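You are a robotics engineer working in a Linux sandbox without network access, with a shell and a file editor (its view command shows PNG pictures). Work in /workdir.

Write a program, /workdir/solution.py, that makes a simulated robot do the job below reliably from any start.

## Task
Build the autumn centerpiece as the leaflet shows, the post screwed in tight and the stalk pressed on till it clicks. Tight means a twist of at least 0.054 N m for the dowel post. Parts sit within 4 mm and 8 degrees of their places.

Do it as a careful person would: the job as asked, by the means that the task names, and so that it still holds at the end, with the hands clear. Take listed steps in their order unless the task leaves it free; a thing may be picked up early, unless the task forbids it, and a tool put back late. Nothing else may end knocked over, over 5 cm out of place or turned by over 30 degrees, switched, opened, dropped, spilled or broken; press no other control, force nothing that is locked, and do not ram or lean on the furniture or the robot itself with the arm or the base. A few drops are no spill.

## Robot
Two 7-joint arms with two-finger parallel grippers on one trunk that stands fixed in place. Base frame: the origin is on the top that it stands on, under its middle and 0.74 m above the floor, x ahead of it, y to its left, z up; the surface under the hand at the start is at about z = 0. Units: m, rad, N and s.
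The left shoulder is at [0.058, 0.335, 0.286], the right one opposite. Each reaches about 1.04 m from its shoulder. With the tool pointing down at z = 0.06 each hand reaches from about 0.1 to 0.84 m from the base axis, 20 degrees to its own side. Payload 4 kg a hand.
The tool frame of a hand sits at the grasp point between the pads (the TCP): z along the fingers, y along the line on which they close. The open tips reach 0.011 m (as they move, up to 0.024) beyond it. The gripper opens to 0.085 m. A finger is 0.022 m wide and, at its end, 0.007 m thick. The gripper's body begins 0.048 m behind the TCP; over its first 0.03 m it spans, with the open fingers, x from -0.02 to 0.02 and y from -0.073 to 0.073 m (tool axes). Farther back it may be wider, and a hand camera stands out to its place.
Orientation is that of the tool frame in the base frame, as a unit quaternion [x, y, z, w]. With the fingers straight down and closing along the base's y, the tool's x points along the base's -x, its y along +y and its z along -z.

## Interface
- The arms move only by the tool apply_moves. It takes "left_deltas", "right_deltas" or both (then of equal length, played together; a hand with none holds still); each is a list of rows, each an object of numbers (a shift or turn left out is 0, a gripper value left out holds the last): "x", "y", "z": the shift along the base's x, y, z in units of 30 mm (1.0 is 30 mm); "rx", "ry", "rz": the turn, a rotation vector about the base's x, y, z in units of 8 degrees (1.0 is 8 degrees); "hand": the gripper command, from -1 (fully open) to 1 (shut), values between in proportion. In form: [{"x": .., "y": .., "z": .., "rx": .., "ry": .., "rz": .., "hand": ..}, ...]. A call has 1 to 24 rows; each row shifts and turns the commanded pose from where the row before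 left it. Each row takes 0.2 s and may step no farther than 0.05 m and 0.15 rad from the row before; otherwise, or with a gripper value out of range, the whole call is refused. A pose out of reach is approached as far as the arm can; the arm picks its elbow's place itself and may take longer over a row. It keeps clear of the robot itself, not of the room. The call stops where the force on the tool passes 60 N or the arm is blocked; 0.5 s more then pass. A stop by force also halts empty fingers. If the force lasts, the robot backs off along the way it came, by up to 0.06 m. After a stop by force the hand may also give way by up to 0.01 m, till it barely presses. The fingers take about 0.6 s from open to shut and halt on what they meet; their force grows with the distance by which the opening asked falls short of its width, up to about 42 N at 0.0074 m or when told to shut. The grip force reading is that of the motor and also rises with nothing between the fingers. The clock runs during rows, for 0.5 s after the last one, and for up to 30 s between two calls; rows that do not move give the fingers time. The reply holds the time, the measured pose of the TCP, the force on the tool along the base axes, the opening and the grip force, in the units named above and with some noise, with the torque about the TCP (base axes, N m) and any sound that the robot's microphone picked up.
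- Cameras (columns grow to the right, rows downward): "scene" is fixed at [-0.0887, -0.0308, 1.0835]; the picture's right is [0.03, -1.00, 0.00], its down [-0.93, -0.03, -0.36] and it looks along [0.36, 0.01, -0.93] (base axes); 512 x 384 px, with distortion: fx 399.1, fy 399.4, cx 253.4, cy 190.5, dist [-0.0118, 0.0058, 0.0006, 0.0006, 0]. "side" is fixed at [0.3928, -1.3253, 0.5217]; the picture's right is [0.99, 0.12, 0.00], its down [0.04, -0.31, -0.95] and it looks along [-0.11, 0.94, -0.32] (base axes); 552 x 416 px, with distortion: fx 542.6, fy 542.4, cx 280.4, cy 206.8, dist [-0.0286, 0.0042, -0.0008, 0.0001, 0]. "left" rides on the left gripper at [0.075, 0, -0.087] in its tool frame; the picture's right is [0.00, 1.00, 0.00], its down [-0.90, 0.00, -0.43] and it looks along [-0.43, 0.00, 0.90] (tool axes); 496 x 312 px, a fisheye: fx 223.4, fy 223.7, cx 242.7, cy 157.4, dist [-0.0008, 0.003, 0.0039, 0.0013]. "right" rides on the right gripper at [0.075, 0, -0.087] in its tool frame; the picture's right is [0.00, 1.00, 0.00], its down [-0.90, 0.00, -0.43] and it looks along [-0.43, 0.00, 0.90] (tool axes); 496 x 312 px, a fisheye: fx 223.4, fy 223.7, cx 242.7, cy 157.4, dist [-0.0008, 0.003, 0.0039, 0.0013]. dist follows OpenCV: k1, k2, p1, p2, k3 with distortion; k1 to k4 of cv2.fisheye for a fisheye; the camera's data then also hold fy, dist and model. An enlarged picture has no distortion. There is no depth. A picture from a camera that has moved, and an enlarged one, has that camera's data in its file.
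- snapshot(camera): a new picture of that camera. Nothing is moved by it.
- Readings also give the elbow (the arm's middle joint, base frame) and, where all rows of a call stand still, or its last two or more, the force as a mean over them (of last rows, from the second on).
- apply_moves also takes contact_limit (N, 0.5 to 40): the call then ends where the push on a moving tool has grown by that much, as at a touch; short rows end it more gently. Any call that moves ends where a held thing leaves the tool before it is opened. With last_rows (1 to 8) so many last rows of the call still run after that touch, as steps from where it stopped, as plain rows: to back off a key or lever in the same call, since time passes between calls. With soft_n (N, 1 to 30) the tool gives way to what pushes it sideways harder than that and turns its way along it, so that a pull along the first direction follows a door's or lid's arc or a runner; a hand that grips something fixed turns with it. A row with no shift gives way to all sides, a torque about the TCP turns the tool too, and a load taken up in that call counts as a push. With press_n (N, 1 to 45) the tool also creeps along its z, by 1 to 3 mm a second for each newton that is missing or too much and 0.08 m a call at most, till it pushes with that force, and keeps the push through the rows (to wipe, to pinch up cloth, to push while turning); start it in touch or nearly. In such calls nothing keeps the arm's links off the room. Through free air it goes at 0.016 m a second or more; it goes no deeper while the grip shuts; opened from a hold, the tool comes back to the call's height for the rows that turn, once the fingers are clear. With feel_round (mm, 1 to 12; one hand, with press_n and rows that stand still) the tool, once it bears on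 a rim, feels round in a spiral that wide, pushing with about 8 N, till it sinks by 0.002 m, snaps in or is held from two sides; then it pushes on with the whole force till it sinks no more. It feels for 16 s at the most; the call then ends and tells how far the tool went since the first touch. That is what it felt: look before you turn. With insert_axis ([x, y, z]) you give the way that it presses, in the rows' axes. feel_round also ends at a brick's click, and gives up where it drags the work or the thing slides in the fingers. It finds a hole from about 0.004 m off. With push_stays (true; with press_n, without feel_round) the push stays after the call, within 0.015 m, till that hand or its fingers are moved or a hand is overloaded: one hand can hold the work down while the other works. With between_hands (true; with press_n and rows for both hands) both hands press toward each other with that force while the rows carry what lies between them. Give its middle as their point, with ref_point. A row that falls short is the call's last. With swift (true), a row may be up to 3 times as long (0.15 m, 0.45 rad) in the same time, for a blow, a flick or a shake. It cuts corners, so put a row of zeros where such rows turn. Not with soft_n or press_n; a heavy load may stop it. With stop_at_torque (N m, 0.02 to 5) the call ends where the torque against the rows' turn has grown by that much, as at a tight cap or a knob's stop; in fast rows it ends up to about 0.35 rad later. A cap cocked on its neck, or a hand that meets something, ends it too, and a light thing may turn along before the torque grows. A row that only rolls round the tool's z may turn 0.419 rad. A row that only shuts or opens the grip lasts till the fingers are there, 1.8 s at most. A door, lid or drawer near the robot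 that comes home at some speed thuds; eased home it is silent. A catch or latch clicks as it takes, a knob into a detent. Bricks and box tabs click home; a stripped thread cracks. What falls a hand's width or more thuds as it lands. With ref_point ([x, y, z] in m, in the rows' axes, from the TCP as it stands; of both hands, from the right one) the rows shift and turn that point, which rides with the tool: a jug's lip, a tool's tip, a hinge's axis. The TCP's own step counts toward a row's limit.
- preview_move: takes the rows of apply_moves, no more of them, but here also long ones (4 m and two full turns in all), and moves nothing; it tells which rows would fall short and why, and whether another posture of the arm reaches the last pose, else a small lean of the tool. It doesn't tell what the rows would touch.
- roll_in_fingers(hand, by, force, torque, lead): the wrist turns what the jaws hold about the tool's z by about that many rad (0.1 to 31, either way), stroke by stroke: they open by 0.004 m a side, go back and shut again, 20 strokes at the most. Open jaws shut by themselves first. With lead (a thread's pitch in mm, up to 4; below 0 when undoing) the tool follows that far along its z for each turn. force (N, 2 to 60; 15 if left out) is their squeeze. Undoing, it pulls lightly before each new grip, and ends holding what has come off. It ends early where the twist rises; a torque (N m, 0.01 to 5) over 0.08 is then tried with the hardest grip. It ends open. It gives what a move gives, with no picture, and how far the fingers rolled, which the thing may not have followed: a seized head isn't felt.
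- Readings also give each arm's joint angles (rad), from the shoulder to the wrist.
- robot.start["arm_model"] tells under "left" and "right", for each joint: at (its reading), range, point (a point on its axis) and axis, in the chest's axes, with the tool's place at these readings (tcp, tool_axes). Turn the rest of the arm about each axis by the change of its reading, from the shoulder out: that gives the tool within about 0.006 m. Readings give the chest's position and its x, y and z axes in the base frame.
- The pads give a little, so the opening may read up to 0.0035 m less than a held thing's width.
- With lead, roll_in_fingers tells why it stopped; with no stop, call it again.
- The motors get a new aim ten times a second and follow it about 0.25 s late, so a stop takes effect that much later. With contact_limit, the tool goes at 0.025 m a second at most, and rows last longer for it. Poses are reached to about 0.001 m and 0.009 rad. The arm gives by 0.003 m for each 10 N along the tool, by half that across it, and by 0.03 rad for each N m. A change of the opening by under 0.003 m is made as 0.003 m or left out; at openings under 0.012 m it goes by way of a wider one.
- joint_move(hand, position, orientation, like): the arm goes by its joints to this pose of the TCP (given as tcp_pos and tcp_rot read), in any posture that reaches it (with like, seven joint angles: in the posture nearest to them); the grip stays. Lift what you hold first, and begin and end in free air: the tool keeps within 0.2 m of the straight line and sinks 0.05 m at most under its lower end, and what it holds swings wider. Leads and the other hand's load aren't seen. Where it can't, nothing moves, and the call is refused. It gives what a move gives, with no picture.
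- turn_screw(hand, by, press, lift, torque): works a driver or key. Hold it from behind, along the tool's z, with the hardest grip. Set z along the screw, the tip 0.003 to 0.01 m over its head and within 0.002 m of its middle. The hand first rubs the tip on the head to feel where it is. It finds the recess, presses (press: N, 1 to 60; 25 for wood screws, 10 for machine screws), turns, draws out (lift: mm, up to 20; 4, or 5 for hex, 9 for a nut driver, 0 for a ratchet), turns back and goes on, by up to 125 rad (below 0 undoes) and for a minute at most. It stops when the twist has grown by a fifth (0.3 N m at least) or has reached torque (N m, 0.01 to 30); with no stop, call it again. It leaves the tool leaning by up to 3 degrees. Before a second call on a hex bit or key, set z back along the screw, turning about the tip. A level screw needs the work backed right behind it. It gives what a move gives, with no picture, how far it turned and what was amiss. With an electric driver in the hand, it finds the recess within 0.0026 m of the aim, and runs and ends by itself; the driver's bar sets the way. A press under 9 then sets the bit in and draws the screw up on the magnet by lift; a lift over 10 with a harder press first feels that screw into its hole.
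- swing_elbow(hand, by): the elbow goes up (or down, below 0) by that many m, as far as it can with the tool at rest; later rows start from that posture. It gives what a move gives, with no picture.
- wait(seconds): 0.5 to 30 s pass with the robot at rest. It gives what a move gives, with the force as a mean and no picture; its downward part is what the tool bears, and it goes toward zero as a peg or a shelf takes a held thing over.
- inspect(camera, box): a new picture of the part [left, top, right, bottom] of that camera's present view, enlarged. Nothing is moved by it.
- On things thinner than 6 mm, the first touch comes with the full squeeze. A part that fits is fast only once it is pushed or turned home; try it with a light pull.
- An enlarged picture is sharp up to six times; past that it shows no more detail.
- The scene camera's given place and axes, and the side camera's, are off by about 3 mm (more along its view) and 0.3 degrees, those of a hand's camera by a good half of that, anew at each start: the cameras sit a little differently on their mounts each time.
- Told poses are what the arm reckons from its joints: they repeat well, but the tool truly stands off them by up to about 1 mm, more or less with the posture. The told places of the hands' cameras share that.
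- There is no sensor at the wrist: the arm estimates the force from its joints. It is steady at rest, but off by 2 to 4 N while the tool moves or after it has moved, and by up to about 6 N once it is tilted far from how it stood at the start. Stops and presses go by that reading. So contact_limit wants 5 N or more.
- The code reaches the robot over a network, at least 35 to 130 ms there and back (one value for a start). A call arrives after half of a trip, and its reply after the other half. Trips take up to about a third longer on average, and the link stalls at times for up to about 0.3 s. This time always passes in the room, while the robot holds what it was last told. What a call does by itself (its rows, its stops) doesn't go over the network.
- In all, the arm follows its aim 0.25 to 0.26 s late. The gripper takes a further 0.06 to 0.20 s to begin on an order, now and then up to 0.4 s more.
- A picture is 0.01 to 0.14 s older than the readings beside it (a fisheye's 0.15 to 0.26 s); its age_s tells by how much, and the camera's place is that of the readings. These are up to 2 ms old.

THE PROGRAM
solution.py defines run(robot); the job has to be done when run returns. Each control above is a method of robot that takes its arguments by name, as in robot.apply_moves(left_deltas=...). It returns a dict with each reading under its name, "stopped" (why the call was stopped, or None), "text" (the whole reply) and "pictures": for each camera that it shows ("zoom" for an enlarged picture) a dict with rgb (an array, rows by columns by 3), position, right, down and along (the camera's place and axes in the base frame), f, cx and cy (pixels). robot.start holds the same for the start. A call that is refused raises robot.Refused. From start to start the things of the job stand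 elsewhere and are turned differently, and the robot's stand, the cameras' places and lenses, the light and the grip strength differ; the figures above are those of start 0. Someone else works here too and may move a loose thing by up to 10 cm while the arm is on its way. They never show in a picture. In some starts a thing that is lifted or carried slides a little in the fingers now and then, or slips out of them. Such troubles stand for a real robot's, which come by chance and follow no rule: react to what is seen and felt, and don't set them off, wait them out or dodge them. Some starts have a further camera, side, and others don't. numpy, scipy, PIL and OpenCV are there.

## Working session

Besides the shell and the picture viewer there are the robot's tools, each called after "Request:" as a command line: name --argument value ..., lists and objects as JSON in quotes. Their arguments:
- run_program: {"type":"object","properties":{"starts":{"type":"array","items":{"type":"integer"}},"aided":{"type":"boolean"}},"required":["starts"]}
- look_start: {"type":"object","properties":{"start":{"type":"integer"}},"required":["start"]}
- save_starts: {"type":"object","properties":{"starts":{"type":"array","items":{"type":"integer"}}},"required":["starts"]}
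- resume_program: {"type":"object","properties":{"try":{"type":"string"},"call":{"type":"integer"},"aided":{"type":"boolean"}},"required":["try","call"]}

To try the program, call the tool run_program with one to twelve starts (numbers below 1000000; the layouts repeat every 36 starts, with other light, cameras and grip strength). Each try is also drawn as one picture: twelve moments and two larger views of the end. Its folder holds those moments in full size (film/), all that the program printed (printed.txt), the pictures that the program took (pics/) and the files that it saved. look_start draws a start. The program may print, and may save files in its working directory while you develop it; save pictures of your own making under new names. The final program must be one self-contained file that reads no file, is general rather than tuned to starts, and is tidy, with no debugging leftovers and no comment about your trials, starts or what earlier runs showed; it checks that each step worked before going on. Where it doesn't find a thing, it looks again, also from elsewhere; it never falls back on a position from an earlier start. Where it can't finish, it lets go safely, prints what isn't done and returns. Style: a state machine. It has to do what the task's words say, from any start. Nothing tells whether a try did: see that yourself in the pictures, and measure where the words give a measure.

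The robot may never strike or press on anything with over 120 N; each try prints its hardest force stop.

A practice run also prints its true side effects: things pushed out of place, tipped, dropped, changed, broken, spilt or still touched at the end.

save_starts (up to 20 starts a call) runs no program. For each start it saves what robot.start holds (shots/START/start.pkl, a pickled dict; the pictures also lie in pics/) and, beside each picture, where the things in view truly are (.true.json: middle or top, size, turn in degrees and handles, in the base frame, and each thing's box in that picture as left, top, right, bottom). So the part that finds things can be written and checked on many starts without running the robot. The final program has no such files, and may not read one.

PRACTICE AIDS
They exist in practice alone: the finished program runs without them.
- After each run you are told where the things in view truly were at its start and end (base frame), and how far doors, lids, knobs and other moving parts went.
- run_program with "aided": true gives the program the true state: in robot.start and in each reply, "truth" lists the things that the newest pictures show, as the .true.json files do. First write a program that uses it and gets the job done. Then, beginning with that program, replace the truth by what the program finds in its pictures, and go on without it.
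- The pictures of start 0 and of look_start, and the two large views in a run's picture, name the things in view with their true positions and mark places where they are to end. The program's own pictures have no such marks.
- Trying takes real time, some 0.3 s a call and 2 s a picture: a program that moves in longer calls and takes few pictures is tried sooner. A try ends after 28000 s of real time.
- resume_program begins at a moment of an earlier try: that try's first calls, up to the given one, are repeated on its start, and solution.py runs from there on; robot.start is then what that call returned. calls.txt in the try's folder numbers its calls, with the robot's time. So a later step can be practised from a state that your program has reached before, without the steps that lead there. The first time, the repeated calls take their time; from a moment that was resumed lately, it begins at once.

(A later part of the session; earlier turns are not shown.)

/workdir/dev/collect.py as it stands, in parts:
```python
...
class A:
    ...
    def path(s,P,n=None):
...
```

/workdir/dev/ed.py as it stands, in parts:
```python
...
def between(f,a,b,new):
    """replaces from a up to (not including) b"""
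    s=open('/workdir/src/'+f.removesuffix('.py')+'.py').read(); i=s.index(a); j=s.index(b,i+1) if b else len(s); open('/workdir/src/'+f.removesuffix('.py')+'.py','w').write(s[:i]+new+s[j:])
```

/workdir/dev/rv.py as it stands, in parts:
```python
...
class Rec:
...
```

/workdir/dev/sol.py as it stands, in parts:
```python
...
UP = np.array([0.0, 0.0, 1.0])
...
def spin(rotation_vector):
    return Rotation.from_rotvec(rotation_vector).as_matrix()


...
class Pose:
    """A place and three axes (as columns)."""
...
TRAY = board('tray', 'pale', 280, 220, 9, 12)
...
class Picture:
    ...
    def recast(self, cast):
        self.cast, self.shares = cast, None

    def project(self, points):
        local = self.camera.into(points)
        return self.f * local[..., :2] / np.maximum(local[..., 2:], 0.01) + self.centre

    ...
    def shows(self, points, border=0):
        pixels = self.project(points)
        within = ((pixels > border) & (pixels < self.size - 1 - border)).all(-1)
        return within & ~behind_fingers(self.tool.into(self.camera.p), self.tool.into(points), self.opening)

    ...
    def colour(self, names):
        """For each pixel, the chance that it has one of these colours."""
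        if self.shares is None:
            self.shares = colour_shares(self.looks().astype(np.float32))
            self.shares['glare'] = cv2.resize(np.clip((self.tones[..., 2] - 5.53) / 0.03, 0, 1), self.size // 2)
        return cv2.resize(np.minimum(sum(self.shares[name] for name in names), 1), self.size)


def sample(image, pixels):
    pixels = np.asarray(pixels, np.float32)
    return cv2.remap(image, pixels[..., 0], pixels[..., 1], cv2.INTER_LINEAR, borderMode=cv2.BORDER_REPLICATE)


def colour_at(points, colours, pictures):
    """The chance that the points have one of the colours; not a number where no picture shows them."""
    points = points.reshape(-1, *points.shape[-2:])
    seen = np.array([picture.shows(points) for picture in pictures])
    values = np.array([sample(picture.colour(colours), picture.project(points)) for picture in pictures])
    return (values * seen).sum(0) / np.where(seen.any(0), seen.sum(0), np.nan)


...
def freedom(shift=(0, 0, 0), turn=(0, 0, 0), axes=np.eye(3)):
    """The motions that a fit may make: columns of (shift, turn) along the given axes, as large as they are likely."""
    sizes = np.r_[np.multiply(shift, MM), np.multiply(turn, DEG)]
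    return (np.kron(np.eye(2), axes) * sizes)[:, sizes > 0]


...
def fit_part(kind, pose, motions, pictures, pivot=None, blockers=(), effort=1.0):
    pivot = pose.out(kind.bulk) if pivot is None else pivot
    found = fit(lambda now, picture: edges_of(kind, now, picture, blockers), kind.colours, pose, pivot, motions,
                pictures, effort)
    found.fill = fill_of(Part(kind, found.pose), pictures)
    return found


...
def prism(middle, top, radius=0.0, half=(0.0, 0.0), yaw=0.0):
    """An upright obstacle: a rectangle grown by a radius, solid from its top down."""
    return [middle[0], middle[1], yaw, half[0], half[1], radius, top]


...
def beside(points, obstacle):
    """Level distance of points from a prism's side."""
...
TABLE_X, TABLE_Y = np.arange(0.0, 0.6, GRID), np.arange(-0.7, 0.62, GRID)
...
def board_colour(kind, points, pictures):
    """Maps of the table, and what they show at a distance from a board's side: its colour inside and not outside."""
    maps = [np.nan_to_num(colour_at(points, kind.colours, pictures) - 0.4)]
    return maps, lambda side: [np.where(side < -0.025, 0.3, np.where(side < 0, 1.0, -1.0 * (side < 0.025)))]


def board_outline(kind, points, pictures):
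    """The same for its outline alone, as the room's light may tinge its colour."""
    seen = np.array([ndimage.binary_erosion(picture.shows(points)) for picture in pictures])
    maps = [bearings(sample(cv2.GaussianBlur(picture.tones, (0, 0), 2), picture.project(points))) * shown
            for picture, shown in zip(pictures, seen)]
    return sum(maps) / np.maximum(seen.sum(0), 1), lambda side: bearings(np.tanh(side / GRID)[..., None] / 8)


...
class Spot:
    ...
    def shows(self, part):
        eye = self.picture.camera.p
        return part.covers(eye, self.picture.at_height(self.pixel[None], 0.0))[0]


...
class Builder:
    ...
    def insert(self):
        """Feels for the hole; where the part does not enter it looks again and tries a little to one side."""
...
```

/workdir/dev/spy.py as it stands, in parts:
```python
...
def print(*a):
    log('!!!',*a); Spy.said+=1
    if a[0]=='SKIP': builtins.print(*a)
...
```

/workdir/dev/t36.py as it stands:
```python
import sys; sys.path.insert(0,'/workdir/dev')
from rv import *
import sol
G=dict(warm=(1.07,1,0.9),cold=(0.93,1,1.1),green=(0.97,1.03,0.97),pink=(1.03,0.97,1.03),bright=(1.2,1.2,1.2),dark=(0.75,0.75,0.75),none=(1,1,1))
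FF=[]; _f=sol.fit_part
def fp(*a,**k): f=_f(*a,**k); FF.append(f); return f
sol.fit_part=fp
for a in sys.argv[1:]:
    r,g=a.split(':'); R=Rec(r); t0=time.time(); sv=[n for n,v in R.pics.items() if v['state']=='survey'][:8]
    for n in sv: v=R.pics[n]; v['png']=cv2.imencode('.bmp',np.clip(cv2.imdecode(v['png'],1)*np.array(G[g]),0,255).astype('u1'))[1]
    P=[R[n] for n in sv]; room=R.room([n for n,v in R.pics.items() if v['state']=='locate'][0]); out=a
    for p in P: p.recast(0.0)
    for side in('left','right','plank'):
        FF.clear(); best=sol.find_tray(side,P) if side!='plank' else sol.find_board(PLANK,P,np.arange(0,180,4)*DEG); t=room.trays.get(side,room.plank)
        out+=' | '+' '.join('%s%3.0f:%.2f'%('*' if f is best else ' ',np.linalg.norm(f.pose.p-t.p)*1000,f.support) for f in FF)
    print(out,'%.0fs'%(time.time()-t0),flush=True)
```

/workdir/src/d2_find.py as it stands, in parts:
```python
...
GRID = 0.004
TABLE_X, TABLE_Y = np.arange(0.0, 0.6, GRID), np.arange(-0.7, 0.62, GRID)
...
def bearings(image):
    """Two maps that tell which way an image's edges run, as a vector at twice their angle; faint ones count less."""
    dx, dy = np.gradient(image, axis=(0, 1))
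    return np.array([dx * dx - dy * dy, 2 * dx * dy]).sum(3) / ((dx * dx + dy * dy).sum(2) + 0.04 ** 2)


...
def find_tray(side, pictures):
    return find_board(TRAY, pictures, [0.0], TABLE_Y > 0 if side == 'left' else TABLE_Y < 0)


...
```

```bash
cd /workdir && cat src/c_vision.py; cat src/c0_colours.py | cut -c1-140 | head -70
```

```text
# ---------------------------------------------------------------- pictures

def behind_fingers(eye, points, opening):
    """Whether the gripper is in the line of sight to these points. All in the tool frame."""
    y, z = opening / 2, fingertip(opening)
    way = np.where(abs(points - eye) < 1e-9, 1e-9, points - eye)
    boxes = [((-0.02, -0.075, -0.2), (0.02, 0.075, -0.0515))]
    for side in (1, -1):
        boxes += [((-0.0115, side * (y + 0.0004), z - 0.04), (0.0115, side * (y + 0.013), z + 0.0005)),
                  ((-0.02, side * (0.9 * y + 0.003), -0.06), (0.02, side * (y + 0.03), z - 0.036))]
    hidden = np.zeros(way.shape[:-1], bool)
    for corner, opposite in boxes:
        first, second = (corner - eye) / way, (opposite - eye) / way
        enter, leave = np.minimum(first, second).max(-1), np.maximum(first, second).min(-1)
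        hidden |= (enter < leave) & (enter < 1) & (leave > 0)
    return hidden


class Picture:
    """An enlarged, undistorted picture of a hand's camera."""

    def __init__(self, data, camera, tool, opening, focus, load=None, cast=0.0):
        self.camera, self.tool, self.opening, self.focus, self.load = camera, tool, opening, focus, load
        self.f, self.centre = data['f'], np.array([data['cx'], data['cy']])
        self.size = np.array(data['rgb'].shape[1::-1])
        red, green, blue = cv2.split(np.log(cv2.GaussianBlur(data['rgb'].astype(np.float32), (0, 0), 0.8) + 8))
        self.tones = np.dstack([2.2 * (red - green), 1.5 * (blue - green), green])
        self.cast, self.shares = cast, None

    def recast(self, cast):
        self.cast, self.shares = cast, None

    def project(self, points):
        local = self.camera.into(points)
        return self.f * local[..., :2] / np.maximum(local[..., 2:], 0.01) + self.centre

    def rays(self, pixels):
        flat = (np.asarray(pixels) - self.centre) / self.f
        return unit(np.concatenate([flat, np.ones_like(flat[..., :1])], -1) @ self.camera.axes.T)

    def at_height(self, pixels, z):
        rays = self.rays(pixels)
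        return self.camera.p + rays * (z - self.camera.p[2]) / np.minimum(rays[..., 2:], -0.02)

    def scale(self, points):
        """Pixels to the metre there."""
        return self.f / np.maximum(self.camera.into(points)[..., 2], 0.01)

    def shows(self, points, border=0):
        pixels = self.project(points)
        within = ((pixels > border) & (pixels < self.size - 1 - border)).all(-1)
        return within & ~behind_fingers(self.tool.into(self.camera.p), self.tool.into(points), self.opening)

    def looks(self):
        """At half size: warmth, tint, lightness and roughness, less the camera's cast."""
        redness, blueness, green = cv2.split(self.tones / np.float32([2.2, 1.5, 1]))
        light = green + redness / 2
        zoom = 1000 / self.scale(self.focus)
        coarse = cv2.resize(cv2.GaussianBlur(light, (0, 0), 0.4 / zoom), None, fx=zoom, fy=zoom)
        rough = cv2.GaussianBlur(np.sqrt(np.maximum(cv2.cornerMinEigenVal(coarse, 7), 0)), (0, 0), 1.0)
        maps = 0.55 * redness - 0.83 * blueness, 0.83 * redness + 0.55 * blueness, light, np.log(rough + 0.01)
        return np.dstack([cv2.resize(one, self.size // 2, interpolation=cv2.INTER_AREA) for one in maps]) - self.cast

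    def colour(self, names):
        """For each pixel, the chance that it has one of these colours."""
        if self.shares is None:
            self.shares = colour_shares(self.looks().astype(np.float32))
            self.shares['glare'] = cv2.resize(np.clip((self.tones[..., 2] - 5.53) / 0.03, 0, 1), self.size // 2)
        return cv2.resize(np.minimum(sum(self.shares[name] for name in names), 1), self.size)


def sample(image, pixels):
    pixels = np.asarray(pixels, np.float32)
    return cv2.remap(image, pixels[..., 0], pixels[..., 1], cv2.INTER_LINEAR, borderMode=cv2.BORDER_REPLICATE)


def colour_at(points, colours, pictures):
    """The chance that the points have one of the colours; not a number where no picture shows them."""
    points = points.reshape(-1, *points.shape[-2:])
    seen = np.array([picture.shows(points) for picture in pictures])
    values = np.array([sample(picture.colour(colours), picture.project(points)) for picture in pictures])
    return (values * seen).sum(0) / np.where(seen.any(0), seen.sum(0), np.nan)


# ---------------------------------------------------------------- the edges that a thing should show

DARKER, GREENER = np.array([0, 0, -2.0]), np.array([-1.8, -2.2, 0])


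@dataclass
class Edges:
    points: np.ndarray
    along: np.ndarray       # direction of the edge
    outward: np.ndarray     # away from the thing's own colour
    slack: np.ndarray       # how far the real edge may stray
    outer: np.ndarray       # whether it borders on the background
    hint: np.ndarray        # how the tones inside it differ from those outside, where that is known

    def only(self, keep):
        return Edges(*(values[keep] for values in vars(self).values()))


def make_edges(points, along, outward, slack, outer, hint=0.0):
    along, outward, hint = (np.broadcast_to(vector, points.shape) for vector in (along, outward, hint))
    return Edges(points, along, outward, np.broadcast_to(slack, len(points)), np.broadcast_to(outer, len(points)), hint)


def joined(pieces):
    return Edges(*(np.concatenate(values) for values in zip(*(vars(piece).values() for piece in pieces))))


def circle(centre, radius, spacing, slack, outer, hint=0.0):
    out = heading(np.linspace(0, 2 * np.pi, max(10, int(2 * np.pi * radius / spacing)), endpoint=False))
    return make_edges(centre + radius * out, np.cross(UP, out), out, slack, outer, hint)


def rim_edges(kind, eye, spacing):
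    """The rims of the holes in the face that is turned to the eye."""
    pieces = []
    for x, y, z, radius in kind.rims:
        face, sign = (kind.height, 1) if z > kind.height / 2 else (0.0, -1)
        if sign * (eye[2] - face) > 0.15 * np.linalg.norm(eye - [x, y, face]):
            dark = radius < 0.007 < kind.height
            rim = circle([x, y, z], radius, min(spacing, 0.0012), 0.0002, False, DARKER * dark)
            crossing = rim.points + (eye - rim.points) * ((face - z) / (eye[2] - z))
            pieces.append(rim.only(np.linalg.norm(crossing[:, :2] - [x, y], axis=1) < radius + abs(face - z) + 1e-6))
    return pieces


def flat_edges(kind, eye, spacing):
    corners = np.vstack([kind.outline, kind.outline[:1]])
    run = np.r_[0, np.cumsum(np.linalg.norm(np.diff(corners, axis=0), axis=1))]
    stops = np.arange(spacing / 2, run[-1], spacing)

    def walk(by):
        return np.stack([np.interp(by % run[-1], run, corners[:, i]) for i in (0, 1)] + [0 * by], -1)
    foot, along = walk(stops), unit(walk(stops + 0.001) - walk(stops - 0.001))
    outward = np.cross(along, UP)
    side_seen = ((eye - foot) * outward).sum(1) > 0
    near, far = (foot + kind.height * UP, foot) if eye[2] > kind.height / 2 else (foot, foot + kind.height * UP)
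    return [make_edges(near, along, outward, kind.profile[0, 2], ~side_seen),
            make_edges(far, along, outward, kind.profile[0, 2], True).only(side_seen)]


def turned_edges(kind, eye, spacing):
    """Where the surface of a turned part bends away from the eye, as far as the part doesn't hide it."""
    z, r, slack = kind.profile.T
    dz, dr = np.diff(np.r_[0, z, z[-1]]), np.diff(np.r_[0, r, 0])
    faces = unit(np.c_[dz, -dr])                        # their normals: away from the axis, along it
    reach, azimuth = max(np.hypot(eye[0], eye[1]), 1e-6), np.arctan2(eye[1], eye[0])
    pieces = []
    for i in range(len(z)):
        step = min(spacing, kind.peg / 20) if z[i] <= kind.peg > 0 else spacing
        if faces[i, 0] * faces[i + 1, 1] > faces[i, 1] * faces[i + 1, 0]:
            ring = circle([0, 0, z[i]], r[i], step, slack[i], True)
            normals = [ring.outward * face[0] + UP * face[1] for face in faces[i:i + 2]]
            seen = [((eye - ring.points) * normal).sum(1) > 0 for normal in normals]
            sight = unit(eye - ring.points)
            normal = normals[0] + normals[1]
            ring.outward = normal - sight * (normal * sight).sum(1, keepdims=True)
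            ring.outer = seen[0] != seen[1]
            crease = faces[i] @ faces[i + 1] < 0.8 and r[i] > 0.0035 and slack[i] < 0.0003
            pieces.append(ring.only(ring.outer | (seen[0] & crease)))
        if i and faces[i, 0] > 0.05:
            cosine = (r[i] - faces[i, 1] / faces[i, 0] * (eye[2] - z[i])) / reach
            count = int(round(np.hypot(dz[i], dr[i]) * reach / np.linalg.norm(eye - z[i] * UP) / step))
            share = ((np.arange(count) + 0.5) / max(count, 1))[:, None]
            for side in (1, -1) if abs(cosine) < 1 else ():
                out = heading(np.array(azimuth + side * np.arccos(cosine)))
                flank = dr[i] * out + dz[i] * UP
                pieces.append(make_edges(r[i - 1] * out + z[i - 1] * UP + share * flank, unit(flank),
                                         faces[i, 0] * out + faces[i, 1] * UP, max(slack[i - 1], slack[i]), True))
    edges = joined(pieces)
    steps = np.geomspace(0.0008, 2 * kind.size, 28)
    line = edges.points[:, None] + np.r_[steps, -steps][:, None] * unit(eye - edges.points)[:, None]
    inside = np.hypot(line[..., 0], line[..., 1]) < kind.radius_at(line[..., 2]) - 0.0002
    on_peg = (edges.points[:, 2] <= kind.peg) & (kind.peg > 0)
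    edges.outer = edges.outer & ~inside[:, len(steps):].any(1)
    edges.hint = np.outer(edges.outer & on_peg, GREENER * (kind in DAHLIAS))
    edges.outer &= ~on_peg
    edges = edges.only(~inside[:, :len(steps)].any(1) & (edges.outer | (edges.slack < 0.0005)))
    stem_end = edges.only(edges.hint.any(1) & (edges.points[:, 2] < 0.001))     # it tells most about the lean
    return [edges] + 4 * [stem_end]


def edges_of(kind, pose, picture, blockers=()):
    eye = pose.into(picture.camera.p)
    spacing = max(3 / picture.scale(pose.p), min(kind.size, 0.05) / 22)
    edges = joined((flat_edges if kind.flat else turned_edges)(kind, eye, spacing) + rim_edges(kind, eye, spacing))
    edges.points, edges.along, edges.outward = pose.out(edges.points), *([edges.along, edges.outward] @ pose.axes.T)
    edges = edges.only(picture.shows(edges.points, 3))
    for blocker in [*blockers, picture.load] if picture.load and picture.load.kind is not kind else blockers:
        edges = edges.only(~blocker.covers(picture.camera.p, edges.points))
    return edges


# ---------------------------------------------------------------- fitting poses to pictures

CHANCE_REWARD = 0.35    # what a line earns on a busy picture by luck


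def freedom(shift=(0, 0, 0), turn=(0, 0, 0), axes=np.eye(3)):
    """The motions that a fit may make: columns of (shift, turn) along the given axes, as large as they are likely."""
    sizes = np.r_[np.multiply(shift, MM), np.multiply(turn, DEG)]
    return (np.kron(np.eye(2), axes) * sizes)[:, sizes > 0]


def moved(pose, pivot, motion):
    turn = spin(motion[3:])
    return Pose(pivot + motion[:3] + turn @ (pose.p - pivot), turn @ pose.axes)


class Probes:
    """Short lines across the expected edges, with what the picture shows along each of them."""

    def __init__(self, picture, edges, colours, pivot, motions, doubt):
        pixels = picture.project(edges.points)

        def flow(shift):
            return (picture.project(edges.points + 1e-4 * shift) - pixels) / 1e-4
        along = unit(flow(edges.along))
        across = along[:, ::-1] * [1, -1]
        across *= np.where((flow(edges.outward) * across).sum(1) < 0, -1, 1)[:, None]
        self.scale, self.outer, self.count = picture.scale(edges.points), edges.outer, len(pixels)
        self.slack = np.hypot(edges.slack * self.scale, 0.8)
        gains = [(flow(motion[:3] + np.cross(motion[3:], edges.points - pivot)) * across).sum(1)
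                 for motion in motions.T]
        self.gains = np.stack(gains + [0.6 * edges.slack * self.scale * edges.outer], -1)   # the last: its size
        if self.count == 0:
            return
        self.half = int(min(90, (3 * np.linalg.norm(self.gains @ doubt, axis=1) + 3 * self.slack).max() + 8))
        lines = pixels[:, None] + np.arange(-self.half, self.half + 1)[:, None] * across[:, None]
        tones = sum(sample(picture.tones, lines + side * along[:, None]) for side in (-1.5, 0, 1.5)) / 3
        step = np.linalg.norm(ndimage.correlate1d(tones, [-0.5, -0.5, 0, 0.5, 0.5], axis=1, mode='nearest'), axis=2)
        crest = (step / (ndimage.maximum_filter1d(step, 7, axis=1) + 1e-6)) ** 8
        crest /= np.maximum(ndimage.uniform_filter1d(crest, 5, axis=1) * 5, 1)
        self.edge = crest * step ** 2 / (step ** 2 + 0.1 ** 2)
        self.contrast = np.tanh(self.fall((tones * edges.hint[:, None]).sum(2)))
        if colours:
            self.contrast += self.fall(sample(picture.colour(colours), lines)) * edges.outer[:, None]
        foreseen = edges.outer & bool(colours) | edges.hint.any(1)
        self.edge *= np.where(foreseen[:, None], 0.75 + 0.25 * self.contrast, 1)

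    def fall(self, values):
        """By how much the values along each line are higher just inside than just outside."""
        span = int(max(3, 0.0025 * np.median(self.scale)))
        total = np.pad(np.cumsum(values, 1), ((0, 0), (span, span)), mode='edge')
        fall = (2 * total[:, span:-span] - total[:, :-2 * span] - total[:, 2 * span:]) / span
        fall[:, :span] = fall[:, -span:] = 0
        return fall

    def table(self, blur):
        """The reward for each line at each offset, for edges that may be off by this many pixels."""
        width = np.hypot(self.slack, blur)[:, None]
        length = self.edge.shape[1]
        spread = np.exp(-2 * (np.pi * width * np.fft.rfftfreq(length + 40)) ** 2)
        near = np.fft.irfft(np.fft.rfft(self.edge, length + 40) * spread, length + 40)[:, :length] * width * 2.5
        return np.tanh(1.3 * near) + 0.6 * np.maximum(self.contrast, -0.3)

    def rewards(self, table, trials):
        """(trial, line): the reward after each trial motion."""
        offsets = np.clip(trials @ self.gains.T + self.half, 0, 2 * self.half - 1e-3)
        first = offsets.astype(int)
        share, first = offsets - first, first + np.arange(self.count) * table.shape[1]
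        return table.take(first) * (1 - share) + table.take(first + 1) * share


@dataclass
class Fit:
    pose: Pose
    support: float      # how well the pictures show the expected edges, about 0 to 1
    weakest: float      # the same for the picture that shows them worst
    fill: float = 0.0   # the share of it that has the expected colour

    @property
    def score(self):
        return self.support + 0.6 * self.fill


def fit(edges_for, colours, pose, pivot, motions, pictures, effort=1.0):
    """The pose near the given one whose edges the pictures show best, by a narrowing random search."""
    random = np.random.default_rng(0)
    count, trials = motions.shape[1] + 1, int(400 * effort)
    state, doubt = np.zeros(count), np.eye(count)
    for narrowest in (0.25, 0.06, 0.0) if effort >= 1 else (0.2, 0.0):
        now, base = moved(pose, pivot, motions @ state[:-1]), np.r_[state[:-1], 0]
        probes = [Probes(picture, edges_for(now, picture), colours, pivot + motions[:3] @ state[:-1], motions, doubt)
                  for picture in pictures]
        probes = [probe for probe in probes if probe.count >= 8]
        if not probes:
            return Fit(pose, 0.0, 0.0)
        for round_number in range(5):
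            tried = state + random.standard_normal((trials, count)) @ doubt.T
            tried[0] = state
            worth = -0.5 * (tried ** 2).sum(1)
            for probe in probes:
                table = probe.table(0.35 * np.linalg.norm(probe.gains @ doubt, axis=1))
                worth += probe.rewards(table, tried - base).sum(1) * min(0.5, 70 / probe.count)
            best = tried[np.argsort(-worth)[:trials // 12]]
            if narrowest == 0 and round_number == 4:
                best = best[:8]
            state = best[:len(best) // 2].mean(0)
            scatter = (best - state).T @ (best - state) / len(best)
            doubt = np.linalg.cholesky(0.8 * scatter + 0.2 * doubt @ doubt.T * 0.5 + 1e-8 * np.eye(count))
        doubt = np.linalg.cholesky(doubt @ doubt.T + narrowest ** 2 * np.eye(count))
    rewards = [probe.rewards(probe.table(0.0), (state - base)[None]) for probe in probes]
    gains = np.array([(reward - CHANCE_REWARD).sum() for reward in rewards])
    lines = np.array([max(probe.outer.sum(), 0.6 * probe.count) for probe in probes])
    return Fit(moved(pose, pivot, motions @ state[:-1]), CHANCE_REWARD + gains.sum() / lines.sum(),
               CHANCE_REWARD + (gains / lines).min())


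def fit_part(kind, pose, motions, pictures, pivot=None, blockers=(), effort=1.0):
    pivot = pose.out(kind.bulk) if pivot is None else pivot
    found = fit(lambda now, picture: edges_of(kind, now, picture, blockers), kind.colours, pose, pivot, motions,
                pictures, effort)
    found.fill = fill_of(Part(kind, found.pose), pictures)
    return found


def fill_of(part, pictures):
    """The share of a part's body that has its colour in the pictures."""
    if not part.kind.colours:
        return 0.5
    chances = colour_at(part.pose.out(part.kind.body), part.kind.colours, pictures)
    return float(np.nansum(chances) / max(np.isfinite(chances).sum(), chances.size / 2))


# ---------------------------------------------------------------- colours

# Swatches: the colour, its log weight, and the middle and spread of warmth, tint, lightness and roughness.
SWATCHES = [
    ('other',   5.3, ( 0.50,  0.03, 5.32, -4.22), (0.13, 0.039, 0.14, 0.31)),
    ('other',   6.4, (-0.08, -0.01, 4.12, -3.58), (0.14, 0.072, 0.33, 0.57)),
    ('other',   9.0, ( 0.64,  0.03, 5.21, -3.31), (0.06, 0.027, 0.17, 0.61)),
    ('other',   8.2, (-0.19, -0.04, 4.71, -3.43), (0.05, 0.014, 0.20, 0.55)),
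    ('other',   9.6, (-0.19, -0.03, 4.63, -4.06), (0.07, 0.018, 0.17, 0.22)),
    ('other',   8.3, ( 0.65,  0.06, 4.88, -3.75), (0.09, 0.027, 0.24, 0.45)),
    ('other',  11.6, ( 0.66,  0.04, 5.14, -4.30), (0.07, 0.021, 0.18, 0.27)),
    ('other',   4.0, ( 0.64,  0.08, 4.77, -3.12), (0.20, 0.072, 0.43, 0.60)),
    ('other',  11.0, (-0.20, -0.04, 4.85, -4.27), (0.05, 0.014, 0.15, 0.16)),
    ('paper',   5.4, ( 0.18,  0.02, 4.90, -3.29), (0.07, 0.028, 0.31, 0.70)),
    ('paper',   8.7, ( 0.16,  0.01, 5.40, -4.30), (0.04, 0.011, 0.15, 0.18)),
    ('pale',    8.9, ( 0.43, -0.04, 5.37, -4.24), (0.06, 0.026, 0.13, 0.24)),
    ('pale',    4.1, ( 0.64, -0.04, 4.92, -2.68), (0.16, 0.044, 0.52, 0.60)),
    ('pale',    8.9, ( 0.57, -0.01, 5.02, -3.85), (0.07, 0.024, 0.23, 0.75)),
    ('walnut',  6.1, ( 0.35,  0.12, 4.74, -4.03), (0.09, 0.018, 0.22, 0.29)),
    ('walnut',  5.4, ( 0.42,  0.12, 4.33, -3.28), (0.19, 0.027, 0.37, 0.73)),
    ('green',   3.1, ( 0.59, -0.46, 3.64, -2.25), (0.15, 0.175, 0.39, 0.55)),
    ('green',   6.3, ( 0.34, -0.41, 4.78, -3.28), (0.10, 0.120, 0.19, 0.76)),
    ('coral',   4.8, ( 0.80,  0.54, 4.82, -3.20), (0.18, 0.091, 0.39, 0.75)),
    ('orange',  7.1, ( 1.56, -0.08, 4.90, -3.36), (0.15, 0.065, 0.19, 0.74)),
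    ('orange',  7.3, ( 0.89,  0.07, 5.35, -3.37), (0.13, 0.049, 0.14, 0.77)),
    ('orange',  2.2, ( 0.97,  0.39, 4.58, -2.75), (0.29, 0.171, 0.35, 0.67)),
    ('lilac',   6.7, (-0.06,  0.41, 4.90, -2.90), (0.08, 0.061, 0.30, 0.68)),
    ('lilac',   4.8, ( 0.18,  0.38, 4.13, -2.67), (0.13, 0.111, 0.25, 0.59)),
    ('cream',   5.7, ( 0.42, -0.03, 4.82, -2.84), (0.14, 0.032, 0.33, 0.55)),
    ('cream',   6.2, ( 0.26, -0.02, 5.41, -2.87), (0.05, 0.015, 0.21, 0.70)),
    ('olive',   6.3, ( 0.54, -0.10, 3.87, -2.51), (0.12, 0.040, 0.28, 0.67)),
    ('olive',   0.7, ( 0.60, -0.01, 3.44, -1.92), (0.13, 0.113, 0.60, 0.51)),
    ('olive',   9.2, ( 0.41, -0.07, 4.51, -3.04), (0.10, 0.026, 0.18, 0.56)),
    ('scales',  6.4, ( 0.41,  0.08, 4.07, -1.68), (0.08, 0.022, 0.32, 0.46)),
    ('scales',  2.9, ( 0.47,  0.11, 3.68, -1.02), (0.16, 0.076, 0.35, 0.49)),
    ('brass',   1.8, ( 1.83, -0.53, 4.65, -2.87), (0.11, 0.081, 0.07, 0.36)),
    ('brass',   4.1, ( 1.37, -0.25, 4.59, -2.52), (0.14, 0.064, 0.24, 0.64)),
    ('brass',   1.2, ( 0.62, -0.17, 5.26, -2.57), (0.25, 0.126, 0.49, 0.62)),
    ('brass',   0.0, ( 1.21,  0.29, 3.64, -1.96), (0.28, 0.144, 0.39, 0.65)),
    ('red',     4.8, ( 0.69,  0.73, 4.07, -2.30), (0.07, 0.062, 0.28, 0.52)),
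    ('red',     4.5, ( 0.82,  0.78, 4.50, -2.60), (0.15, 0.060, 0.35, 0.60)),
    ('red',     1.6, ( 0.60,  0.44, 4.20, -1.75), (0.22, 0.225, 0.43, 0.47)),
    ('yellow',  1.1, ( 0.80, -0.04, 3.81, -1.65), (0.17, 0.163, 0.71, 0.43)),
    ('yellow',  3.9, ( 1.17, -0.35, 4.35, -2.01), (0.12, 0.071, 0.27, 0.62)),
    ('pink',    4.2, ( 0.40,  0.84, 4.24, -1.96), (0.12, 0.236, 0.36, 0.59)),
]


def colour_shares(looks):
    """For each colour, a map of the chance that a pixel has it."""
    names, weights, middles, spreads = (np.array(column) for column in zip(*SWATCHES))
    terms = np.hstack([middles, np.full_like(middles, -0.5)]) / np.tile(spreads, 2) ** 2
    fits = terms.astype(np.float32) @ np.dstack([looks, looks ** 2]).reshape(-1, 8).T
    fits += (weights - 0.5 * ((middles / spreads) ** 2).sum(1))[:, None].astype(np.float32)
    fits = np.exp(np.maximum(fits - fits.max(0), -30))
    fits /= fits.sum(0)
    return {name: fits[names == name].sum(0).reshape(looks.shape[:2]) for name in set(names)}
```

```bash
cd /workdir && cat > dev/t37.py <<'EOF'
import sys; sys.path.insert(0,'/workdir/dev')
from rv import *
import sol
R=Rec(sys.argv[1]); sv=[n for n,v in R.pics.items() if v['state']=='survey'][:8]
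print(sv)
P=[R[n] for n in sv]
for p in P: p.recast(0.0)
points = np.dstack(np.broadcast_arrays(sol.TABLE_X[:, None], sol.TABLE_Y, TRAY.height))
m,_=sol.board_colour(TRAY,points,P); m2,_=sol.board_outline(TRAY,points,P)
def g(a,lo,hi): return np.clip((a[::-1,::-1]-lo)/(hi-lo)*255,0,255).astype('u1')
rgb=sum(sol.sample(p.raw.astype('f4'),p.project(points))*p.shows(points)[...,None] for p in P)/np.maximum(sum(p.shows(points)*1 for p in P),1)[...,None]
im=np.vstack([rgb[::-1,::-1,::-1].astype('u1')]+[cv2.cvtColor(x,cv2.COLOR_GRAY2BGR) for x in (g(m[0],-.4,.6),g(m2[0],-1,1))])
cv2.imwrite('/workdir/m.png',cv2.resize(im,None,fx=3,fy=3,interpolation=cv2.INTER_NEAREST))
EOF
python3 dev/t37.py 033_start120
```

```text
[4, 5, 6, 7, 8, 9, 10, 11]
```

View /workdir/m.png

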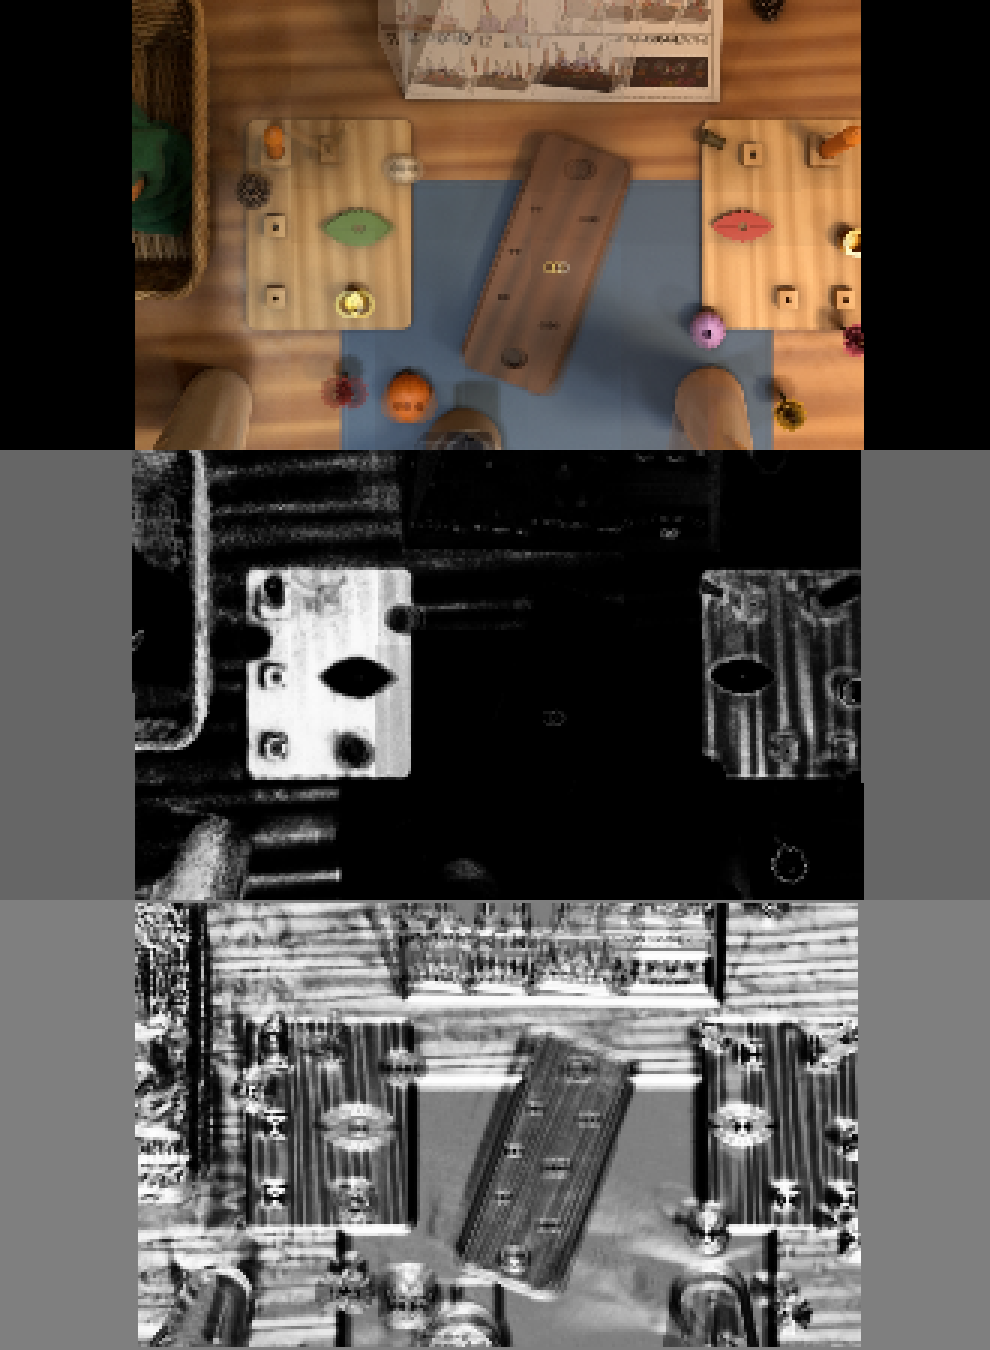

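```bash
cd /workdir/dev && cat ed.py && python3 - <<'EOF'
from ed import *
between('d2_find','def board_colour(','def find_tray(','''def board_colour(kind, points, pictures, gain):
    """Maps of the table, and what they show at a distance from a board's side: its colour inside and not outside."""
    maps = [np.nan_to_num(np.minimum(gain * colour_at(points, kind.colours, pictures), 1) - 0.4)]
    return maps, lambda side: [np.where(side < -0.025, 0.3, np.where(side < 0, 1.0, -1.0 * (side < 0.025)))]


def board_outline(points, pictures):
    """The same for its outline alone, as the room's light may tinge its colour."""
    seen = np.array([ndimage.binary_erosion(picture.shows(points)) for picture in pictures])
    maps = [bearings(sample(cv2.GaussianBlur(picture.tones, (0, 0), 2), picture.project(points))) * shown
            for picture, shown in zip(pictures, seen)]
    return sum(maps) / np.maximum(seen.sum(0), 1), lambda side: bearings(np.tanh(side / GRID)[..., None] / 8)


def find_board(kind, pictures, yaws, where=True):
    """A fit of a plank or tray, from the places where the table's maps match it best."""
    points = np.dstack(np.broadcast_arrays(TABLE_X[:, None], TABLE_Y, kind.height))
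    offsets, fits = GRID * np.dstack(np.mgrid[-52:53, -52:53]), []
    cues = [board_colour(kind, points, pictures, gain) for gain in (1, 5, 30)] + [board_outline(points, pictures)]
    for maps, expected in cues:
        sides = (beside(offsets, prism((0, 0), 0, 0, kind.outline.max(0), yaw)) for yaw in yaws)
        match = np.array([sum(cv2.filter2D(np.float32(one), -1, template, borderType=cv2.BORDER_CONSTANT)
                              for one, template in zip(maps, expected(side))) for side in sides])
        turn, row, column = np.unravel_index(np.where(where, match, -np.inf).argmax(), match.shape)
        guess = Pose([TABLE_X[row], TABLE_Y[column], 0], spin(yaws[turn] * UP))
        fits.append(fit_part(kind, guess, freedom((5, 5, 0), (0, 0, 1.2 if kind is TRAY else 2)), pictures))
    return max(fits, key=lambda found: found.support)


''')
EOF
cd /workdir && grep -n "def find_tray" src/d2_find.py && python3 dev/build.py && ls runs | tail -50 | tr '\n' ' '; sed -n '/def survey/,/def resurvey/p' src/g_job.py
```

```text
def sub(f,a,b,n=1):
    s=open('/workdir/src/'+f.removesuffix('.py')+'.py').read(); assert s.count(a)>=1,(f,a); assert n==0 or s.count(a)==n,(f,a,s.count(a)); open('/workdir/src/'+f.removesuffix('.py')+'.py','w').write(s.replace(a,b))
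def between(f,a,b,new):
    """replaces from a up to (not including) b"""
    s=open('/workdir/src/'+f.removesuffix('.py')+'.py').read(); i=s.index(a); j=s.index(b,i+1) if b else len(s); open('/workdir/src/'+f.removesuffix('.py')+'.py','w').write(s[:i]+new+s[j:])
60:def find_tray(side, pictures):
027_start56 027_start57 028_start58 028_start59 028_start72 028_start73 028_start74 028_start75 028_start76 028_start77 028_start78 028_start79 028_start80 028_start81 029_start82 029_start83 029_start84 029_start85 030_start86 030_start87 030_start88 030_start89 030_start90 030_start91 031_start87 031_start88 031_start91 031_start92 031_start93 031_start94 032_start108 032_start109 032_start110 032_start111 032_start112 032_start113 032_start114 032_start115 032_start116 032_start117 032_start118 032_start95 033_start111 033_start119 033_start120 033_start121 033_start122 033_start123 033_start124 033_start125     def survey(self):
        """Finds the trays, the plank, the leaflet and the parts from high above."""
        room, shots = self.room, {self.left: [], self.right: []}
        for arm, y in ((self.right, -0.33), (self.left, 0.03), (self.left, 0.24), (self.right, -0.12)):
            shots[arm] += self.look_down(arm, y)
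        for arm, beyond, covered in ((self.left, 0.09, 0.34), (self.right, -0.17, 0.38)):
            y = find_tray(arm.side, shots[self.left] + shots[self.right]).pose.p[1] + beyond
            if abs(y) > covered or self.troubles:
                shots[arm] += self.look_down(arm, np.clip(y, -0.66, 0.54))
        pictures = shots[self.left] + shots[self.right]
        for arm in shots:
            arm.cast = colour_cast(find_tray(arm.side, pictures).pose, shots[arm])
            for picture in shots[arm]:
                picture.recast(arm.cast)
        trays, plank = {arm.side: find_tray(arm.side, pictures) for arm in shots}, find_plank(pictures)
        if plank.score < SEEN or min(found.score for found in trays.values()) < SEEN - 0.15:
            raise Trouble('the plank or a tray was not found')
        room.trays, room.plank = {side: found.pose for side, found in trays.items()}, plank.pose
        room.leaflet = find_leaflet(room, pictures)
        take_stock(self.missing(), pictures, room)
        self.park(self.left)
        return self.choose

    def resurvey(self):
```

```bash
cd /workdir && (python3 dev/t36.py 033_start120:none 033_start120:warm 033_start120:cold 033_start120:bright 033_start120:pink 033_start120:dark 033_start120:green 028_start77:cold 028_start77:warm 033_start119:warm 033_start121:warm 033_start122:warm > /tmp/a1.txt 2>&1 &  python3 dev/t36.py 033_start123:warm 033_start124:warm 033_start125:warm 033_start119:cold 033_start121:cold 033_start122:cold 033_start123:cold 033_start124:cold 033_start125:cold 032_start108:bright 032_start109:pink 032_start110:green > /tmp/a2.txt 2>&1; wait); cat /tmp/a1.txt /tmp/a2.txt
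```

```text
033_start120:none | *  0:0.75    0:0.75    0:0.75    0:0.75 |  241:0.00    1:0.65 *  0:0.66  221:0.27 | *  0:1.09    0:1.08    0:1.08    0:1.09 15s
033_start120:warm |    0:0.78 *  0:0.79    0:0.78    0:0.78 |  241:-0.00  501:0.32 *  1:0.60  221:0.28 |    0:1.06    0:1.07    0:1.06 *  0:1.07 17s
033_start120:cold | *  0:0.60    1:0.60    0:0.59    0:0.59 |    0:0.74    1:0.74 *  0:0.76  221:0.26 | *  0:1.07    0:1.07    0:1.06    0:1.07 16s
033_start120:bright | *  0:0.76    0:0.76    0:0.76    0:0.76 |    1:0.71    1:0.71 *  0:0.72  221:0.26 |    0:1.08 *  0:1.08    0:1.08    0:1.08 16s
033_start120:pink |  393:0.00  425:0.20 *  0:0.56    0:0.56 |  244:-0.01  263:0.00  263:0.00 *221:0.30 |  286:0.07    0:0.96    0:0.96 *  0:0.97 15s
033_start120:dark |    0:0.69 *  0:0.70    0:0.70    0:0.69 | *  1:0.68    1:0.68    0:0.68  221:0.26 | *  0:1.08    0:1.07    0:1.07    0:1.08 17s
033_start120:green |   82:0.41  171:0.10  187:0.14 *  0:0.63 |    0:0.76 *  0:0.77    0:0.77  221:0.29 |  496:0.20    0:0.95    0:0.95 *  0:0.95 15s
028_start77:cold |  155:0.24  142:0.14  142:0.14 *  0:0.56 |    0:0.74    0:0.74    0:0.74 *  0:0.74 |    0:0.49    0:0.49 *  0:0.49    0:0.49 16s
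028_start77:warm |    0:0.77    0:0.77 *  0:0.77    0:0.76 | *  0:0.89    0:0.89    0:0.88    0:0.89 |    0:0.52 *  0:0.52    0:0.52    0:0.52 17s
033_start119:warm |    0:0.75 *  0:0.76    0:0.76    0:0.75 |    0:0.84    0:0.84 *  0:0.84    0:0.84 |  505:0.00 *  0:0.42    0:0.42    0:0.42 16s
033_start121:warm |    0:0.82    0:0.82    0:0.82 *  0:0.82 |    0:0.80 *  0:0.80    0:0.80    0:0.80 |    0:0.99    0:0.99 *  0:0.99    0:0.99 21s
033_start122:warm |    1:0.82 *  1:0.82    1:0.82    1:0.82 | *  0:0.64    0:0.64    0:0.64    0:0.64 | *  0:0.83    0:0.83    0:0.83    0:0.83 19s
033_start123:warm | *  0:0.73    0:0.73    0:0.73    0:0.73 | *  0:0.72    0:0.72    0:0.72    0:0.72 | *  0:0.71    0:0.71    0:0.71    0:0.71 15s
033_start124:warm | *  1:0.77    1:0.77    1:0.76  221:0.19 | *  1:0.73    1:0.73    0:0.72    1:0.73 |    0:0.60    0:0.60 *  0:0.60    0:0.60 16s
033_start125:warm |    0:0.71 *  0:0.72    0:0.72    0:0.72 |    0:0.82 *  0:0.83    0:0.83    0:0.83 | *  0:1.02    0:1.02    0:1.01    0:1.02 16s
033_start119:cold |    0:0.61    0:0.62    1:0.62 *  1:0.62 |    0:0.70    0:0.70    0:0.70 *  0:0.70 | *  0:0.41    0:0.41    0:0.41    0:0.41 16s
033_start121:cold |   60:0.42  153:0.24  153:0.24 *  0:0.64 |    0:0.62 *  0:0.62  254:0.04    0:0.62 | *  0:1.00    0:1.00    0:1.00    0:1.00 18s
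033_start122:cold |    1:0.58    1:0.58 *  1:0.58    1:0.58 | *  1:0.71    1:0.71    1:0.71    1:0.71 |    0:0.77    0:0.77    0:0.77 *  0:0.77 17s
033_start123:cold | *  0:0.62    0:0.62    0:0.61    0:0.61 | *  0:0.77    0:0.77    0:0.77    0:0.77 | *  0:0.63    0:0.63    0:0.63    0:0.63 17s
033_start124:cold |    1:0.64 *  1:0.64    1:0.64  221:0.26 | *  1:0.74    1:0.74    1:0.74    1:0.74 |    0:0.57    0:0.57 *  0:0.57    0:0.57 17s
033_start125:cold | *  0:0.65    0:0.65    0:0.65    0:0.65 |    0:0.69    0:0.69    0:0.69 *  0:0.69 | *  0:0.98    0:0.98    0:0.97    0:0.98 18s
032_start108:bright | *  0:0.75    0:0.75    0:0.75    0:0.75 |    0:0.90    0:0.90    0:0.90 *  0:0.90 |    0:0.77    0:0.77 *  0:0.77    0:0.77 21s
032_start109:pink |  418:0.00 *  0:0.56    0:0.56    0:0.56 |  282:0.00  285:0.00    1:0.56 *  1:0.56 | *  0:0.94    0:0.93    0:0.93    0:0.93 20s
032_start110:green |  208:0.14  134:0.18 *  1:0.57    1:0.57 |  257:0.09  179:0.08  248:0.05 *  0:0.58 |  476:0.17  488:0.16  297:0.03 *  0:0.40 14s
```

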